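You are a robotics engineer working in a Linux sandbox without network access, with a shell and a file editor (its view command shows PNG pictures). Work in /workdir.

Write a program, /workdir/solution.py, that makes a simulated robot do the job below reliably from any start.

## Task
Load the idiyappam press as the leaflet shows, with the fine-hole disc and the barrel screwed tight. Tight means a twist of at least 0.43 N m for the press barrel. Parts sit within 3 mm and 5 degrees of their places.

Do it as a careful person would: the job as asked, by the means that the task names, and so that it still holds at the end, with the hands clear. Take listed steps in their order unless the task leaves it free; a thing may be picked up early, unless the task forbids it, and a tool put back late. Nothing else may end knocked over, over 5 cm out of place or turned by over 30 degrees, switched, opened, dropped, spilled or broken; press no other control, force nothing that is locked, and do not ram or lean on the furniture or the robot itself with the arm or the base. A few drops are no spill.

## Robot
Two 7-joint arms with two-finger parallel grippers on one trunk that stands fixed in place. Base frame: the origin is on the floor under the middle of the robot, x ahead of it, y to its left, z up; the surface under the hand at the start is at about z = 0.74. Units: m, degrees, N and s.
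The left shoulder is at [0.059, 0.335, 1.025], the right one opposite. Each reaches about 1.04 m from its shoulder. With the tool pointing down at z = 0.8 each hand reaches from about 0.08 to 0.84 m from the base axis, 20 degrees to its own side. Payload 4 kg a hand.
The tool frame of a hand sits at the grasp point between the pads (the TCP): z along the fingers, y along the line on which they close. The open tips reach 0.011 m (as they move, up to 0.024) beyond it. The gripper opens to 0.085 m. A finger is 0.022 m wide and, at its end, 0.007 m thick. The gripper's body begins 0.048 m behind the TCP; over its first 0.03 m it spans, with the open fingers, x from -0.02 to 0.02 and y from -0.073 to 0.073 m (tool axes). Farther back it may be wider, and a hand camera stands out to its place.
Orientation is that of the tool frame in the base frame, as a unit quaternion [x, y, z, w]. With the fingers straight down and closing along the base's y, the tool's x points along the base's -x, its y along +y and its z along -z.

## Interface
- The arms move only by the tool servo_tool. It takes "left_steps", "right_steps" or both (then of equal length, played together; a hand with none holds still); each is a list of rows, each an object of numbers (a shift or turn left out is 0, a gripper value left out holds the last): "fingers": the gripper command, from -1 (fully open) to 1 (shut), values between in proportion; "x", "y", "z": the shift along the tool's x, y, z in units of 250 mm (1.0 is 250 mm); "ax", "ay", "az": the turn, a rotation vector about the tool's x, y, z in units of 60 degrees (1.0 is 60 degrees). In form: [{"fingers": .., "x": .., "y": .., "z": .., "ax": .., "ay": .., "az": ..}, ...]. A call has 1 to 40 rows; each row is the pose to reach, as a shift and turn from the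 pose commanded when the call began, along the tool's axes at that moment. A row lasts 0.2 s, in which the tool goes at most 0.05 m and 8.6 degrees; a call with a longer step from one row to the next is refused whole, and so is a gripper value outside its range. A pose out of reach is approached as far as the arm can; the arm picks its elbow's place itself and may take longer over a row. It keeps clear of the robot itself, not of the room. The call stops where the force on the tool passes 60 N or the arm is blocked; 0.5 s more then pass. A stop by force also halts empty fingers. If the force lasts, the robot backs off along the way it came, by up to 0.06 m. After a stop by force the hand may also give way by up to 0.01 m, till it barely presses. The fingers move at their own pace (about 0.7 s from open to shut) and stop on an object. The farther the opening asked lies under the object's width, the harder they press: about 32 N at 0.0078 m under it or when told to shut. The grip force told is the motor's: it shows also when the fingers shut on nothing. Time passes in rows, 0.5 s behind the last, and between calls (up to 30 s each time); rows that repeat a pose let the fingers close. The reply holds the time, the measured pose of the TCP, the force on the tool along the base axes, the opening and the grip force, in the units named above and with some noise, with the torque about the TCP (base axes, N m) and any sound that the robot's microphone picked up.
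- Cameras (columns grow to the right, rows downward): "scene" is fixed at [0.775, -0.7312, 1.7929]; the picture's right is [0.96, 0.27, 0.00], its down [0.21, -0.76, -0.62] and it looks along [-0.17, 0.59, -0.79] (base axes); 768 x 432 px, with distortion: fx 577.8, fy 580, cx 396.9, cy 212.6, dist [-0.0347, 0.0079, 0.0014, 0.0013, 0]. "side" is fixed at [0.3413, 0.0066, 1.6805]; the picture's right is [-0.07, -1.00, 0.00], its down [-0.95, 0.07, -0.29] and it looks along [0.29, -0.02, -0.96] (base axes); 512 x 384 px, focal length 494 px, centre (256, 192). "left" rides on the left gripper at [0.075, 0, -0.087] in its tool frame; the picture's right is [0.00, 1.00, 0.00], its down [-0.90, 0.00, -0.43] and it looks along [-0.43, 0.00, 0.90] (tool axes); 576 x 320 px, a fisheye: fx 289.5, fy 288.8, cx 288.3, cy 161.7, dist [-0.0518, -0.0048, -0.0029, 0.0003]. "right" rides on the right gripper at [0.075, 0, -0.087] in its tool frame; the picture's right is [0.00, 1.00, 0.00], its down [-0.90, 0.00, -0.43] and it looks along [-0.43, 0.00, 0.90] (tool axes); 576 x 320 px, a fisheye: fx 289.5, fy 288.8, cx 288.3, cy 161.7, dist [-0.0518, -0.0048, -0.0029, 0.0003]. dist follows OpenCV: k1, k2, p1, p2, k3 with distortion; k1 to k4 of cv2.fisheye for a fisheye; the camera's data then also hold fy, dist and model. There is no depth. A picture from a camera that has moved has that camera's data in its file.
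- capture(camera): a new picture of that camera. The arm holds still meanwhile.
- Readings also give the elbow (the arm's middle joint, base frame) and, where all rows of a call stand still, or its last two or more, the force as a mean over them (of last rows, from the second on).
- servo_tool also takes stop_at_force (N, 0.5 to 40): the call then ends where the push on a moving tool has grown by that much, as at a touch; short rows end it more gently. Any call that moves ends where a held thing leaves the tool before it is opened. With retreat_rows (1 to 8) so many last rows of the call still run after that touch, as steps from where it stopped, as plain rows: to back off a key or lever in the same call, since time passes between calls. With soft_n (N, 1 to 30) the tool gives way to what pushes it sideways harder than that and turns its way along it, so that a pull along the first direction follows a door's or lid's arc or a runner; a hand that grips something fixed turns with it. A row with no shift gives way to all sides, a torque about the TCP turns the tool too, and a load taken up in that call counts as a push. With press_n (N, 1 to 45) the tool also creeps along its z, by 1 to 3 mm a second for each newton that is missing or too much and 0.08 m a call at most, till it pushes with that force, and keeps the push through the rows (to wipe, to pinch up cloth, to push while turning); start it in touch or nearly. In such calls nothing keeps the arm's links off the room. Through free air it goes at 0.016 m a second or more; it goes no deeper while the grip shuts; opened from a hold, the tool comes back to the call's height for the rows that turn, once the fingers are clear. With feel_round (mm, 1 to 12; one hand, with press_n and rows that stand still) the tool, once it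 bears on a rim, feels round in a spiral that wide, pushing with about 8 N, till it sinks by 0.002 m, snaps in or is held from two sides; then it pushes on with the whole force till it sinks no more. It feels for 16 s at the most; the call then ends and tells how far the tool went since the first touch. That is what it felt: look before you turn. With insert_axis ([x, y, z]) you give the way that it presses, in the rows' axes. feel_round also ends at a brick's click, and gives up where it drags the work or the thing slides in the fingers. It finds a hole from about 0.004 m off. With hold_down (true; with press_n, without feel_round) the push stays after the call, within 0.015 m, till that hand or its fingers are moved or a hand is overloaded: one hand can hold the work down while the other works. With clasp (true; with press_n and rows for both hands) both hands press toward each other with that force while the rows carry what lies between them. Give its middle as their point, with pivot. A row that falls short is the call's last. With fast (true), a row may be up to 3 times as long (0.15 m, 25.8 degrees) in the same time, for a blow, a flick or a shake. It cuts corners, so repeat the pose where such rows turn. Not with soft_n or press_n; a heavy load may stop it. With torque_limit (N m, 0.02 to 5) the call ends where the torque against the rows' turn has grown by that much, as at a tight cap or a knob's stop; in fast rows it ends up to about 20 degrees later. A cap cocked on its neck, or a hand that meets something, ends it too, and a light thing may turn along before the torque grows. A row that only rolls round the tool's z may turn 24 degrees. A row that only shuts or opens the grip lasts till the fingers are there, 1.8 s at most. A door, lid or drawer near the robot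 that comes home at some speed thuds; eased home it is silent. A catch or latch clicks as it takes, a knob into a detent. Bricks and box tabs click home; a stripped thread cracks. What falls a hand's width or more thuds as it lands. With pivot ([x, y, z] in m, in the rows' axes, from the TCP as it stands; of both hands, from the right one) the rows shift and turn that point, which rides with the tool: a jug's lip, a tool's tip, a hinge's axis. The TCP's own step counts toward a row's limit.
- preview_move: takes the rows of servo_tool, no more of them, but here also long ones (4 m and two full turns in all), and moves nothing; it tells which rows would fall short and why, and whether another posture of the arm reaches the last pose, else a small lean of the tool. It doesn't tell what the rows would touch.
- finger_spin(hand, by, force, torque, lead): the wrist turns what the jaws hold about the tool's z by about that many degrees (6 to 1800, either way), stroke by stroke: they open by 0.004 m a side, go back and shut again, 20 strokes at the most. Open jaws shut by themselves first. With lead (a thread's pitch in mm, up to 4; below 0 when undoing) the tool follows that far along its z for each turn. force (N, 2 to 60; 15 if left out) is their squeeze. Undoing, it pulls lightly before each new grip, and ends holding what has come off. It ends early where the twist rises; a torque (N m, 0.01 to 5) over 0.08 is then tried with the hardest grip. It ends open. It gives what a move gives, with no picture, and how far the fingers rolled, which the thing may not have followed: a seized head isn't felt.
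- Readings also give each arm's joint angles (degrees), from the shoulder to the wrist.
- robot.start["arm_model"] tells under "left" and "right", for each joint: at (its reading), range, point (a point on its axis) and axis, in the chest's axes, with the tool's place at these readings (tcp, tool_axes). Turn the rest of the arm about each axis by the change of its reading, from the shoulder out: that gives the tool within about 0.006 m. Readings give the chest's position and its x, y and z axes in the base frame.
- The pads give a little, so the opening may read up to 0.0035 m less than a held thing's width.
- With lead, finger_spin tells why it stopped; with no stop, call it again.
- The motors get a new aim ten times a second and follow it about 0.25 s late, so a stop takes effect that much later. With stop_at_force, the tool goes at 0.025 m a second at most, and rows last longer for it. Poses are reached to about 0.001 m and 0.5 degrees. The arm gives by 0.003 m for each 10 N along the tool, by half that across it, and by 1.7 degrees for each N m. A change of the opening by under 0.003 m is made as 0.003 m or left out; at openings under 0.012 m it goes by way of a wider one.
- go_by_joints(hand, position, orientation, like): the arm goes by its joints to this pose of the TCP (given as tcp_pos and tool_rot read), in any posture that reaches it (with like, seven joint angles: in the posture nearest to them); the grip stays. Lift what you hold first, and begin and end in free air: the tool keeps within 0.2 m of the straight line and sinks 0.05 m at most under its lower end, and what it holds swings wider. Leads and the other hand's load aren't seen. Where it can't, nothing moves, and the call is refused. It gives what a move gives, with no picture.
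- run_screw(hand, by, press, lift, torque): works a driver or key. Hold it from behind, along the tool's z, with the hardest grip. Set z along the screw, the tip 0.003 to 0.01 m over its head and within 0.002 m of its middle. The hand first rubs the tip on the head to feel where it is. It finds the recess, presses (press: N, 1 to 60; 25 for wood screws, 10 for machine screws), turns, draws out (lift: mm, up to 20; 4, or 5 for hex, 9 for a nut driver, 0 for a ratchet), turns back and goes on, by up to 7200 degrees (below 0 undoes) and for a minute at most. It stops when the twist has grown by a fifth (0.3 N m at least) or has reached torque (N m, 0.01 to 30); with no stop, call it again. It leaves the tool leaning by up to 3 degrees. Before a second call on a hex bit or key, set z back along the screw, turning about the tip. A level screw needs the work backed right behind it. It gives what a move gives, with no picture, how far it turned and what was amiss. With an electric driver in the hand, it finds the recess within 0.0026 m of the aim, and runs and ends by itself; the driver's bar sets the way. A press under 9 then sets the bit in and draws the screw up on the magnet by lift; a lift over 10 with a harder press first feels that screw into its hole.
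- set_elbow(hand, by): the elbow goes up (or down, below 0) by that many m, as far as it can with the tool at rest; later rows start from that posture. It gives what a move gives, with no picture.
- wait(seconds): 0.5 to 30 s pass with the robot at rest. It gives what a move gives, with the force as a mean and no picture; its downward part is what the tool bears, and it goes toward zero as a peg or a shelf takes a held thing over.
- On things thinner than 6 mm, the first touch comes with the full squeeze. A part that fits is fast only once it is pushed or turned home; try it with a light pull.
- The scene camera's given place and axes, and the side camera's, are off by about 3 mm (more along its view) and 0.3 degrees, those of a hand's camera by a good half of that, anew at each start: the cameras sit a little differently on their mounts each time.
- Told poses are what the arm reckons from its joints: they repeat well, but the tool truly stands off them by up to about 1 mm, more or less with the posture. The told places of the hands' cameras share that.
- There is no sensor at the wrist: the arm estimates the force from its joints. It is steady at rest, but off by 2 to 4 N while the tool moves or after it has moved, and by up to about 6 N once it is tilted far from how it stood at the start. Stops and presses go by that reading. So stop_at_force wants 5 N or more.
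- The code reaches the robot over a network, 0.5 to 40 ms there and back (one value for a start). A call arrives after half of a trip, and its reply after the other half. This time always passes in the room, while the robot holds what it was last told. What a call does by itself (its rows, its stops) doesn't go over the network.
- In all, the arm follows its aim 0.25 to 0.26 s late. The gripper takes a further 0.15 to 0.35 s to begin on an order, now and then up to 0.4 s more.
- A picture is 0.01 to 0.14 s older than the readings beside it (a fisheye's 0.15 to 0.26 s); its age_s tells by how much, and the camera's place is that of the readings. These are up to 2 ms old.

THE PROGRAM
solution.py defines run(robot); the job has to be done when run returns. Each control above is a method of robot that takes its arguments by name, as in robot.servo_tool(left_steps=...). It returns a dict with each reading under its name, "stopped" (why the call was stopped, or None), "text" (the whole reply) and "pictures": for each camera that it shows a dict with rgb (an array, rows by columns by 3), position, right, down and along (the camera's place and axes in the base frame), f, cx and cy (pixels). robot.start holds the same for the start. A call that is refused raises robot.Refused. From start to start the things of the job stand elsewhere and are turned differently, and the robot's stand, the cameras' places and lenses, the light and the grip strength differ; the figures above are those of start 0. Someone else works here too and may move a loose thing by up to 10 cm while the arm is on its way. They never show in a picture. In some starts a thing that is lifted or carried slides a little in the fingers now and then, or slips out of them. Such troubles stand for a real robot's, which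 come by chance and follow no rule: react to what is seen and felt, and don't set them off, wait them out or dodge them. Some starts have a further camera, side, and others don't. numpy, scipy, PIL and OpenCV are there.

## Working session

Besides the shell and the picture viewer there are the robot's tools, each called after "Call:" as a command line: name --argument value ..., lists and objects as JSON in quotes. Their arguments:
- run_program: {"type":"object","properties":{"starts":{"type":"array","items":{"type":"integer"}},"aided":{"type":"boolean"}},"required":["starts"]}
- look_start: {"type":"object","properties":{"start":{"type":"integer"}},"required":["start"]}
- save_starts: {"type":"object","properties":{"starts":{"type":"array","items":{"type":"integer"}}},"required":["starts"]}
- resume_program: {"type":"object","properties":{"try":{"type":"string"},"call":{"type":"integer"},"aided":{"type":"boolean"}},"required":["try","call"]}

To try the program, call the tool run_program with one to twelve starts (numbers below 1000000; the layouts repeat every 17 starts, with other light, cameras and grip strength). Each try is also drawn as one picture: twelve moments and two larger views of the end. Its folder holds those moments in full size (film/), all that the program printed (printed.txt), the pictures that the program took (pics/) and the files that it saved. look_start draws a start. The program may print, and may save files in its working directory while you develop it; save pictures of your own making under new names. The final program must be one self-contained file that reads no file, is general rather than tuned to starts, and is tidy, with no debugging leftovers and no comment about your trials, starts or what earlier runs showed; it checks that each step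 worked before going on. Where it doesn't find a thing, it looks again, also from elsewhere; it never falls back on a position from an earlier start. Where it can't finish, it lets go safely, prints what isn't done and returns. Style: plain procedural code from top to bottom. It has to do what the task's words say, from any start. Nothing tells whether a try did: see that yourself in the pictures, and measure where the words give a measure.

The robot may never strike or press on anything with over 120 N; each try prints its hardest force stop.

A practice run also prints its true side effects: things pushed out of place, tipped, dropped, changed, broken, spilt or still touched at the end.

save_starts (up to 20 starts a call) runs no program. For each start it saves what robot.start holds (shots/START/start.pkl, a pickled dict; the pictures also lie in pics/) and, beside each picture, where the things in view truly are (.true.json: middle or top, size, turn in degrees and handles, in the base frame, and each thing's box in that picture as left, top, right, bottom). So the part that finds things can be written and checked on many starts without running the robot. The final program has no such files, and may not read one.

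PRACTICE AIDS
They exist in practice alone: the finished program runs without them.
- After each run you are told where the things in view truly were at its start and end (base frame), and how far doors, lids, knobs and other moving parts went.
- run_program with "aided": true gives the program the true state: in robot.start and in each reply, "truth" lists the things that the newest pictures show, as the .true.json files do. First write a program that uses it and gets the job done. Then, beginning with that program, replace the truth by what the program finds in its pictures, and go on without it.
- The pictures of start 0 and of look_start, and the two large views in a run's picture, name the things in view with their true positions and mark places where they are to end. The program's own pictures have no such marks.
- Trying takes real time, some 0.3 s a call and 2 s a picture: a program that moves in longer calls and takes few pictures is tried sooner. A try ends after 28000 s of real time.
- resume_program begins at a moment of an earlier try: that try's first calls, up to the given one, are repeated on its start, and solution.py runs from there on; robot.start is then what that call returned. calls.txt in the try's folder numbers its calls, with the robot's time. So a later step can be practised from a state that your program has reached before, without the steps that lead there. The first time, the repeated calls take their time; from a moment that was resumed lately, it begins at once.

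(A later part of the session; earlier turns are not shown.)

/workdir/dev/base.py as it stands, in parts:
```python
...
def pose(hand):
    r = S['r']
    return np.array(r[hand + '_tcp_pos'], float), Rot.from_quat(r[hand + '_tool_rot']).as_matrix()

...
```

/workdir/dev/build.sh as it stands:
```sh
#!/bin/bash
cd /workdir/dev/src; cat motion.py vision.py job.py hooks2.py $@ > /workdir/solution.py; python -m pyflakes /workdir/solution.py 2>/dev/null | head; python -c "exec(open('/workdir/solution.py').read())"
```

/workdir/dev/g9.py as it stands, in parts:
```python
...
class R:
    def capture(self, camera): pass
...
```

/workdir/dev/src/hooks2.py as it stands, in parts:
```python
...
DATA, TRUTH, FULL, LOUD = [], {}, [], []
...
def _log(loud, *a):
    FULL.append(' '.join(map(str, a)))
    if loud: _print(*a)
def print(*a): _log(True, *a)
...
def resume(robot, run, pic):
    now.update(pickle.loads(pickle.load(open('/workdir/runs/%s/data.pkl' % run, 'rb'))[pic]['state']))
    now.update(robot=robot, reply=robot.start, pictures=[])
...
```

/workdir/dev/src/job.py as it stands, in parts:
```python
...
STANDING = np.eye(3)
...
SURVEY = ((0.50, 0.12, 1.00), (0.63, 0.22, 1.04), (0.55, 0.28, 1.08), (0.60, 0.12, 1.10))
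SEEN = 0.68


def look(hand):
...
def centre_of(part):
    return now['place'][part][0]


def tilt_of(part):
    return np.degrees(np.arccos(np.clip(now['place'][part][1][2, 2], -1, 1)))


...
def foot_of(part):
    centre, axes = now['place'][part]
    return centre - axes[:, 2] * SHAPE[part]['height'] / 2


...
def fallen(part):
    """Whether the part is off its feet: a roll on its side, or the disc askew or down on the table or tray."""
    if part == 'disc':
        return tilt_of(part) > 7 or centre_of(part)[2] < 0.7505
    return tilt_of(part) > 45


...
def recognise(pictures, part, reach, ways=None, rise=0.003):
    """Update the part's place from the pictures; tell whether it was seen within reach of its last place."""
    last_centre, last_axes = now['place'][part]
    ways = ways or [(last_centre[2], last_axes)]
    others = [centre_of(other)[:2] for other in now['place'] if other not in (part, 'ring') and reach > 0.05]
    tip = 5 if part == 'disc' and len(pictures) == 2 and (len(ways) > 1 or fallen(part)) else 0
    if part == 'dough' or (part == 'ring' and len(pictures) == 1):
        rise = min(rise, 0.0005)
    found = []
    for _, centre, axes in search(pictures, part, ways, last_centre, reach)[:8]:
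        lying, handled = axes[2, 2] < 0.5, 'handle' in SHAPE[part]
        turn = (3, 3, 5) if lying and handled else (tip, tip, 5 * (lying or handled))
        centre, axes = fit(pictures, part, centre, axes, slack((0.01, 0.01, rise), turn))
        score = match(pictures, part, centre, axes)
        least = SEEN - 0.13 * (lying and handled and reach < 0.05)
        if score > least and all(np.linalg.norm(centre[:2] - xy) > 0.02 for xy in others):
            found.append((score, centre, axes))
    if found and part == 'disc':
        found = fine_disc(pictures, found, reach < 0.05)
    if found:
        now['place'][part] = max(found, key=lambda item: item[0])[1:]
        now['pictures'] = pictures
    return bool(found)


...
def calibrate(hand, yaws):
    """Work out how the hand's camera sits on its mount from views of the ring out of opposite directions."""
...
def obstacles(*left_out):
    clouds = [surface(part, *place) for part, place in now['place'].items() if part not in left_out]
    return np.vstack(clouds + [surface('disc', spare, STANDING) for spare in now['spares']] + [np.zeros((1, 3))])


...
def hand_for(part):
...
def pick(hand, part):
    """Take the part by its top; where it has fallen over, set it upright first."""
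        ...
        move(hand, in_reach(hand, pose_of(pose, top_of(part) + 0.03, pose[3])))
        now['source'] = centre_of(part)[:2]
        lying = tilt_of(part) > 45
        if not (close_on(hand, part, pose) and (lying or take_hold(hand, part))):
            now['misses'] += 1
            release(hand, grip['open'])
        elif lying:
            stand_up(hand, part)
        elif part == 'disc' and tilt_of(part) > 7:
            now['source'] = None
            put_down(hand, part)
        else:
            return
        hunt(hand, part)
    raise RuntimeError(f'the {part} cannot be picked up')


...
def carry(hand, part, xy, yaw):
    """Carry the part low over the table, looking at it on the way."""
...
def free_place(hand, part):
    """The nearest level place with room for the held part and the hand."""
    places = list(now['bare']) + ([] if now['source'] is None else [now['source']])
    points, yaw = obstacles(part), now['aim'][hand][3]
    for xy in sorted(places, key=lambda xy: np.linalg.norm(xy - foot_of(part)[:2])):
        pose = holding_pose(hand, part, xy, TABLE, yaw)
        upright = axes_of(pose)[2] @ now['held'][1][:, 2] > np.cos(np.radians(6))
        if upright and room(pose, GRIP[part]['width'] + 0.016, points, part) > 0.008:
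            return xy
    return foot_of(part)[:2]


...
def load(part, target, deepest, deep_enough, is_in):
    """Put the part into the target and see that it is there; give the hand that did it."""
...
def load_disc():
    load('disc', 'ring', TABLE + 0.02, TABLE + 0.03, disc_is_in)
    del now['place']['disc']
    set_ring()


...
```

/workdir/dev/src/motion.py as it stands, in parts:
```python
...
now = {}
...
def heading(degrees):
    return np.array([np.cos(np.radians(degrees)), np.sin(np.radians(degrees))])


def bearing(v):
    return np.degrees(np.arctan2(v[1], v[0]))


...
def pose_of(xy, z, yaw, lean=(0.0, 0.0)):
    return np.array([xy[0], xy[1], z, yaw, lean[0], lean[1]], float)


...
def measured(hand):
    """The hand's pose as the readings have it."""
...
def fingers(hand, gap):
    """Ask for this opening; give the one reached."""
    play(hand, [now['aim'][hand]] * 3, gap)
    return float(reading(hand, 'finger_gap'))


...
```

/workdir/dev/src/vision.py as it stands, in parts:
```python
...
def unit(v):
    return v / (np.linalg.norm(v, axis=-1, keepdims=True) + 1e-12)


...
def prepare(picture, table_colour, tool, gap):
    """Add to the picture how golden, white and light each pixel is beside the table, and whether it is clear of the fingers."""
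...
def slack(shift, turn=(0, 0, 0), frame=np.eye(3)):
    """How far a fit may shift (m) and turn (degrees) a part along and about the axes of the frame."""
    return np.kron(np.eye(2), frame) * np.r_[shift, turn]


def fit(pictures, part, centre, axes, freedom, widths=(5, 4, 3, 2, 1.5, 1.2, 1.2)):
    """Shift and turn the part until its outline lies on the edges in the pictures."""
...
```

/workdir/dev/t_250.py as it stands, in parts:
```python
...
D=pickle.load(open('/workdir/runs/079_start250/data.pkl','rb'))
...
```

```bash
cd /workdir/dev/src; python - <<'E'
s=open('job.py').read()
def rep(a,b):
    global s
    assert s.count(a)==1,(a,s.count(a)); s=s.replace(a,b)
rep("(len(ways) > 1 or fallen(part)) else 0","(len(ways) > 1 or fallen(part) or tilt_of(part) > 0) else 0")
open('job.py','w').write(s)
E
cd /workdir; python dev/t_250.py | grep pick; cat > dev/t_disctilt.py <<'E'
import glob,pickle,cv2,numpy as np,sys
from multiprocessing import Pool
exec(''.join(open('/workdir/dev/src/%s.py'%n).read() for n in ('motion','vision','job')))
def pic(d):
    p=dict(d); p['rgb']=cv2.imdecode(d['png'],1)[:,:,::-1]
    return prepare(p,d['T'],d['pose'],d['gap'])
def work(f):
    out=[]
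    try: D=pickle.load(open(f,'rb'))
    except Exception: return out
    for i,d in enumerate(D):
        if not (d['tag'].startswith('pick') and 'state' in d and abs(d['gap']-0.07)<0.002 and 'disc' in (d.get('truth') or {})): continue
        st=pickle.loads(d['state'])
        if 'disc' not in st['place']: continue
        c,a=st['place']['disc']; t=d['truth']['disc']
        if np.linalg.norm((c-t['centre'])[:2])>0.01: continue
        ps=[pic(D[i-1]),pic(d)]; r=[]
        for tip in (5,10):
            c1,a1=fit(ps,'disc',c,a,slack((0.01,0.01,0.003),(tip,tip,0)))
            r+=[np.degrees(np.arccos(min(1,a1[2,2]))),(c1[2]-t['centre'][2])*1e3,np.linalg.norm((c1-t['centre'])[:2])*1e3]
        out.append([int(f[5:8]),t['centre'][2],t['tilt'],np.degrees(np.arccos(min(1,a[2,2])))]+r)
    return out
A=np.array(sum(Pool(4).map(work,[f for f in sorted(glob.glob('runs/0[5-7]*/data.pkl')) if int(f[5:8])>=54]),[]))
np.set_printoptions(suppress=True,precision=1,linewidth=200)
peg=(A[:,1]>0.7555)&(A[:,2]<2); flat=(A[:,1]<0.747)&(A[:,2]<2)
for nm,s in (('peg',peg),('flat',flat)):
    print(nm,s.sum(),'tilt5 pct',np.percentile(A[s,4],[50,90,99,100]),'tilt10',np.percentile(A[s,7],[50,90,99,100]),'dz',np.percentile(A[s,5],[0,5,50,95,100]),'dxy',np.percentile(A[s,6],[50,100]))
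B=A[~peg&~flat]; B[:,1]*=1000; print(B[np.argsort(B[:,2])][:,[1,2,3,4,5,7]][::max(1,len(B)//22)])
E
python dev/t_disctilt.py
```

```text
   pick 135 (tool yaw 80) True [570.2 184.3 756.3] tilt 7.3 toward 172 fallen True yaw -8 pinch_yaw 168
   pick 155 (tool yaw 95) True [568.4 184.6 754.5] tilt 6.5 toward 174 fallen False yaw 95 pinch_yaw 213
   pick 177 (tool yaw 100) True [560.5 183.9 753.7] tilt 5.3 toward -173 fallen False yaw 240 pinch_yaw 257
   pick 197 (tool yaw 80) True [556.8 180.1 756.2] tilt 7.2 toward 175 fallen True yaw 122 pinch_yaw 302
   pick 228 (tool yaw 165) True [546.7 182.6 748.9] tilt 8.7 toward -27 fallen True yaw 153 pinch_yaw 345
   pick 252 (tool yaw -120) True [550.6 187.7 750.1] tilt 10.2 toward -3 fallen True yaw 211 pinch_yaw 391
   pick 270 (tool yaw -4) True [547.5 187.6 751.4] tilt 10.8 toward -9 fallen True yaw -9 pinch_yaw 436
   pick 301 (tool yaw 66) True [510.8 198.8 747.9] tilt 13.7 toward 170 fallen True yaw -10 pinch_yaw 418
   pick 331 (tool yaw 68) True [510.7 198.8 747.3] tilt 13.4 toward 171 fallen True yaw -9 pinch_yaw 417
peg 142 tilt5 pct [1.2 2.1 3.2 4. ] tilt10 [1.2 2.1 3.3 4.1] dz [-4.  -2.6 -0.4  1.5  3.3] dxy [1.1 2.6]
flat 94 tilt5 pct [ 0.9  2.5 12.1 13.6] tilt10 [ 0.9  2.4 12.7 14.2] dz [-4.9 -3.  -1.7  0.6  1.7] dxy [1.2 3. ]
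[[755.    7.    4.4   7.   -1.9   7.1]
 [750.   10.    6.5  10.3  -0.3  10.4]
 [750.   10.    7.9   8.7  -2.6   8.7]
 [750.   10.    6.2   7.1   0.5   7.2]
 [750.   11.    9.    9.6   1.5   9.7]
 [747.   14.    8.4  17.9  -2.3  19. ]
 [752.   17.   18.3  16.8  -2.7  16.8]
 [749.   19.    1.   20.    2.4  20.4]
 [750.   21.    0.8  21.5  -0.6  21.8]
 [741.  180.    6.9   0.1  -0.2   0.2]
 [741.  180.    7.    0.2  -0.2   0.5]
 [741.  180.   10.5   0.9  -0.6   0.7]
 [741.  180.    7.5   0.8  -0.2   0.6]
 [741.  180.    7.    1.4   0.7   1.2]
 [741.  180.    5.7   0.8   0.3   0.6]
 [741.  180.    7.5   0.9   0.6   0.6]
 [741.  180.   10.3   1.5   0.2   1.3]
 [741.  180.    3.4   1.9  -1.7   1.9]
 [741.  180.    8.7   1.2   0.4   1. ]
 [741.  180.    7.8   0.   -2.8   0.4]
 [741.  180.    7.9   0.2  -2.6   0.5]
 [741.  180.    5.1   0.2  -2.    0.4]
 [741.  180.    8.    0.2  -2.3   0.4]
 [741.  180.    5.1   1.1  -1.5   1. ]]
```

```bash
cd /workdir/dev/src; python - <<'E'
s=open('job.py').read()
def rep(a,b):
    global s
    assert s.count(a)==1,(a,s.count(a)); s=s.replace(a,b)
rep("SEEN = 0.68\n","SEEN = 0.68\nASKEW = 4.5\n")
rep('''    """Whether the part is off its feet: a roll on its side, or the disc askew or down on the table or tray."""
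    if part == 'disc':
        return tilt_of(part) > 7 or centre_of(part)[2] < 0.7505
''','''    """Whether the part is off its feet: a roll on its side, or the disc askew, down on the table or tray, or hard to take."""
    if part == 'disc':
        return tilt_of(part) > ASKEW or centre_of(part)[2] < 0.7505 or now['misses'] > 1
''')
rep("        elif part == 'disc' and tilt_of(part) > 7:\n","        elif part == 'disc' and (tilt_of(part) > 7 or now['held'][0][2] < 0.013):\n")
rep('''    """The nearest level place with room for the held part and the hand."""
    places = list(now['bare']) + ([] if now['source'] is None else [now['source']])
    points, yaw = obstacles(part), now['aim'][hand][3]
    for xy in sorted(places, key=lambda xy: np.linalg.norm(xy - foot_of(part)[:2])):
''','''    """The nearest level place with room for the held part and the hand; for one that has leant on something, out in the open."""
    bare, foot = now['bare'], foot_of(part)[:2]
    places = list(bare) + [now['source']]
    if now['source'] is None:
        places = [xy for xy in bare if np.linalg.norm(xy - foot) > 0.03 and np.sum(np.linalg.norm(bare - xy, axis=1) < 0.03) == 9]
    points, yaw = obstacles(part), now['aim'][hand][3]
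    for xy in sorted(places, key=lambda xy: np.linalg.norm(xy - foot)):
''')
rep("""            return xy
    return foot_of(part)[:2]
""","""            return xy
    return foot
""")
open('job.py','w').write(s)
E
cat > exp_250.py <<'E'

def experiment(robot):
    resume(robot, '079_start250', 33); now['held'] = None
    now['aim']['left'] = pose_of((0, 0), 0, 10); now['aim']['left'] = measured('left')
    now['place']['disc'] = np.array([0.565, 0.19, 0.744]), STANDING
    hunt('left', 'disc'); load_disc(); print('disc loaded')
E
cat > exp_peg.py <<'E'

import os
RNG = np.random.default_rng(int.from_bytes(os.urandom(4), 'little'))
_close_on = close_on
def close_on(hand, part, pose):
    note = 'tilt %.0f/%s z %.0f/%.0f' % (tilt_of(part), TRUTH[part]['tilt'], centre_of(part)[2] * 1000, TRUTH[part]['centre'][2] * 1000)
    ok = _close_on(hand, part, pose)
    _log(not ok, ' close', len(DATA) - 1, 'yaw %.0f' % pose[3], note, 'fallen' * bool(fallen(part)), ok); return ok
def drops():
    now['robot'].capture(camera='scene')
    peg = np.array(TRUTH['disc']['centre'][:2]); out = unit(peg - TRUTH['barrel']['centre'][:2])
    hand = hand_for('disc'); pick(hand, 'disc')
    for _ in range(4):
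        xy = peg + RNG.uniform(0.008, 0.05) * heading(bearing(out) + RNG.uniform(-35, 35))
        if carry(hand, 'disc', xy, 80):
            fingers(hand, 0.056); now['held'] = None
        put_down(hand, 'disc')
        now['robot'].capture(camera='scene'); before = np.array([TRUTH[n]['centre'] for n in ('blue tray', 'slot disc', 'star disc')])
        note = 'DROP %.0f mm z %.0f tilt %s' % (1000 * np.linalg.norm(TRUTH['disc']['centre'][:2] - peg), 1000 * TRUTH['disc']['centre'][2], TRUTH['disc']['tilt'])
        _log(False, note); t = now['reply']['clock']
        try:
            hunt(hand, 'disc'); pick(hand, 'disc')
        finally:
            now['robot'].capture(camera='scene')
            _log(True, note, '-> %.0f s, misses %d, moved' % (now['reply']['clock'] - t, now['misses']), np.round(1000 * np.linalg.norm(before - [TRUTH[n]['centre'] for n in ('blue tray', 'slot disc', 'star disc')], axis=1)))
    put_down(hand, 'disc')
STEPS = (STEPS[0], STEPS[1], ('cal', lambda: calibrate('left', (260, 80))), ('drops', drops))
put_down, hunt, pinch_up_disc = (f.__closure__[0].cell_contents for f in (put_down, hunt, pinch_up_disc))
E
cd /workdir; grep -n capture runs/078_start250/calls.txt | sed -n 32,42p | tr '\n' ';'; ls runs/078_start250/pics | grep png | grep -v ^000 | sed -n 32,42p | tr '\n' ' '
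python - <<'E'
import glob,pickle,numpy as np
for f in sorted(glob.glob('/workdir/runs/07[12]*/data.pkl'))[:17]:
    b=pickle.loads(pickle.load(open(f,'rb'))[10]['state'])['bare']
    inner=np.array([xy for xy in b if np.sum(np.linalg.norm(b-xy,axis=1)<0.03)==9]); print(len(b),len(inner),int(np.sum(inner[:,1]>0.08)),end=' | ')
E
dev/build.sh exp_250.py
```

```text
89:89 105.3 s capture;92:92 108.5 s capture;95:95 110.8 s capture;99:99 115.3 s capture;101:101 116.4 s capture;103:103 117.7 s capture;108:108 124.0 s capture;110:110 125.3 s capture;113:113 128.9 s capture;116:116 131.2 s capture;126:126 144.4 s capture;104_left.png 108_left.png 111_left.png 116_left.png 118_left.png 120_left.png 126_left.png 128_left.png 132_left.png 135_left.png 146_left.png 253 154 61 | 346 247 88 | 271 160 55 | 250 142 53 | 243 145 54 | 365 250 96 | 347 225 94 | 168 68 22 | 269 171 55 | 176 65 17 | 178 71 26 | 246 141 46 | 256 158 61 | 242 142 52 | 248 150 44 | 345 238 79 | 169 63 20 | 
```

```bash
cd /workdir; ls dev dev/src; cat dev/build.sh; diff dev/src/job_077.py dev/src/job.py; cat dev/src/exp_250.py; cat dev/src/exp_peg.py
```

```text
dev:
base.py
build.sh
cam.py
data.py
dims.py
e1.py
e2.py
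e3.py
e4.py
e5.py
e6.py
e7.py
events.py
f1.py
f2.py
final_064.py
final_069.py
final_076.py
final_077.py
g1.py
g10.py
g11.py
g12.py
g13.py
g14.py
g15.py
g16.py
g17.py
g18.py
g19.py
g2.py
g20.py
g21.py
g22.py
g23.py
g24.py
g25.py
g26.py
g27.py
g28.py
g3.py
g4.py
g5.py
g6.py
g7.py
g8.py
g9.py
kin.py
last.sh
lay.py
lint.py
mont.py
mounts.pkl
s226.png
s229.png
s230.png
s232.png
s246.png
s250.png
sheet.py
src
t_250.py
t_bore.py
t_cal.py
t_disctilt.py
t_doughoff.py
t_ringfit.py
tmp.png
vis.py

dev/src:
aided1.py
aided2.py
exp.py
exp2.py
exp_250.py
exp_drop.py
exp_drop2.py
exp_peg.py
exp_ring.py
hooks.py
hooks2.py
job.py
job_035.py
job_040.py
job_047.py
job_052.py
job_054.py
job_056.py
job_057.py
job_057pre.py
job_058.py
job_063.py
job_064.py
job_068.py
job_069.py
job_071.py
job_072.py
job_073.py
job_074.py
job_076.py
job_077.py
motion.py
motion_057.py
motion_058.py
motion_071.py
vision.py
vision_038.py
vision_040.py
vision_057.py
vision_071.py
#!/bin/bash
cd /workdir/dev/src; cat motion.py vision.py job.py hooks2.py $@ > /workdir/solution.py; python -m pyflakes /workdir/solution.py 2>/dev/null | head; python -c "exec(open('/workdir/solution.py').read())"
10a11
> ASKEW = 4.5
57c58
<     """Whether the part is off its feet: a roll on its side, or the disc askew or down on the table or tray."""
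---
>     """Whether the part is off its feet: a roll on its side, or the disc askew, down on the table or tray, or hard to take."""
59c60
<         return tilt_of(part) > 7 or centre_of(part)[2] < 0.7505
---
>         return tilt_of(part) > ASKEW or centre_of(part)[2] < 0.7505 or now['misses'] > 1
84c85
<     tip = 5 if part == 'disc' and len(pictures) == 2 and (len(ways) > 1 or fallen(part)) else 0
---
>     tip = 5 if part == 'disc' and len(pictures) == 2 and (len(ways) > 1 or fallen(part) or tilt_of(part) > 0) else 0
397c398
<         elif part == 'disc' and tilt_of(part) > 7:
---
>         elif part == 'disc' and (tilt_of(part) > 7 or now['held'][0][2] < 0.013):
538,539c539,543
<     """The nearest level place with room for the held part and the hand."""
<     places = list(now['bare']) + ([] if now['source'] is None else [now['source']])
---
>     """The nearest level place with room for the held part and the hand; for one that has leant on something, out in the open."""
>     bare, foot = now['bare'], foot_of(part)[:2]
>     places = list(bare) + [now['source']]
>     if now['source'] is None:
>         places = [xy for xy in bare if np.linalg.norm(xy - foot) > 0.03 and np.sum(np.linalg.norm(bare - xy, axis=1) < 0.03) == 9]
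541c545
<     for xy in sorted(places, key=lambda xy: np.linalg.norm(xy - foot_of(part)[:2])):
---
>     for xy in sorted(places, key=lambda xy: np.linalg.norm(xy - foot)):
546c550
<     return foot_of(part)[:2]
---
>     return foot

def experiment(robot):
    resume(robot, '079_start250', 33); now['held'] = None
    now['aim']['left'] = pose_of((0, 0), 0, 10); now['aim']['left'] = measured('left')
    now['place']['disc'] = np.array([0.565, 0.19, 0.744]), STANDING
    hunt('left', 'disc'); load_disc(); print('disc loaded')

import os
RNG = np.random.default_rng(int.from_bytes(os.urandom(4), 'little'))
_close_on = close_on
def close_on(hand, part, pose):
    note = 'tilt %.0f/%s z %.0f/%.0f' % (tilt_of(part), TRUTH[part]['tilt'], centre_of(part)[2] * 1000, TRUTH[part]['centre'][2] * 1000)
    ok = _close_on(hand, part, pose)
    _log(not ok, ' close', len(DATA) - 1, 'yaw %.0f' % pose[3], note, 'fallen' * bool(fallen(part)), ok); return ok
def drops():
    now['robot'].capture(camera='scene')
    peg = np.array(TRUTH['disc']['centre'][:2]); out = unit(peg - TRUTH['barrel']['centre'][:2])
    hand = hand_for('disc'); pick(hand, 'disc')
    for _ in range(4):
        xy = peg + RNG.uniform(0.008, 0.05) * heading(bearing(out) + RNG.uniform(-35, 35))
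        if carry(hand, 'disc', xy, 80):
            fingers(hand, 0.056); now['held'] = None
        put_down(hand, 'disc')
        now['robot'].capture(camera='scene'); before = np.array([TRUTH[n]['centre'] for n in ('blue tray', 'slot disc', 'star disc')])
        note = 'DROP %.0f mm z %.0f tilt %s' % (1000 * np.linalg.norm(TRUTH['disc']['centre'][:2] - peg), 1000 * TRUTH['disc']['centre'][2], TRUTH['disc']['tilt'])
        _log(False, note); t = now['reply']['clock']
        try:
            hunt(hand, 'disc'); pick(hand, 'disc')
        finally:
            now['robot'].capture(camera='scene')
            _log(True, note, '-> %.0f s, misses %d, moved' % (now['reply']['clock'] - t, now['misses']), np.round(1000 * np.linalg.norm(before - [TRUTH[n]['centre'] for n in ('blue tray', 'slot disc', 'star disc')], axis=1)))
    put_down(hand, 'disc')
STEPS = (STEPS[0], STEPS[1], ('cal', lambda: calibrate('left', (260, 80))), ('drops', drops))
put_down, hunt, pinch_up_disc = (f.__closure__[0].cell_contents for f in (put_down, hunt, pinch_up_disc))
```

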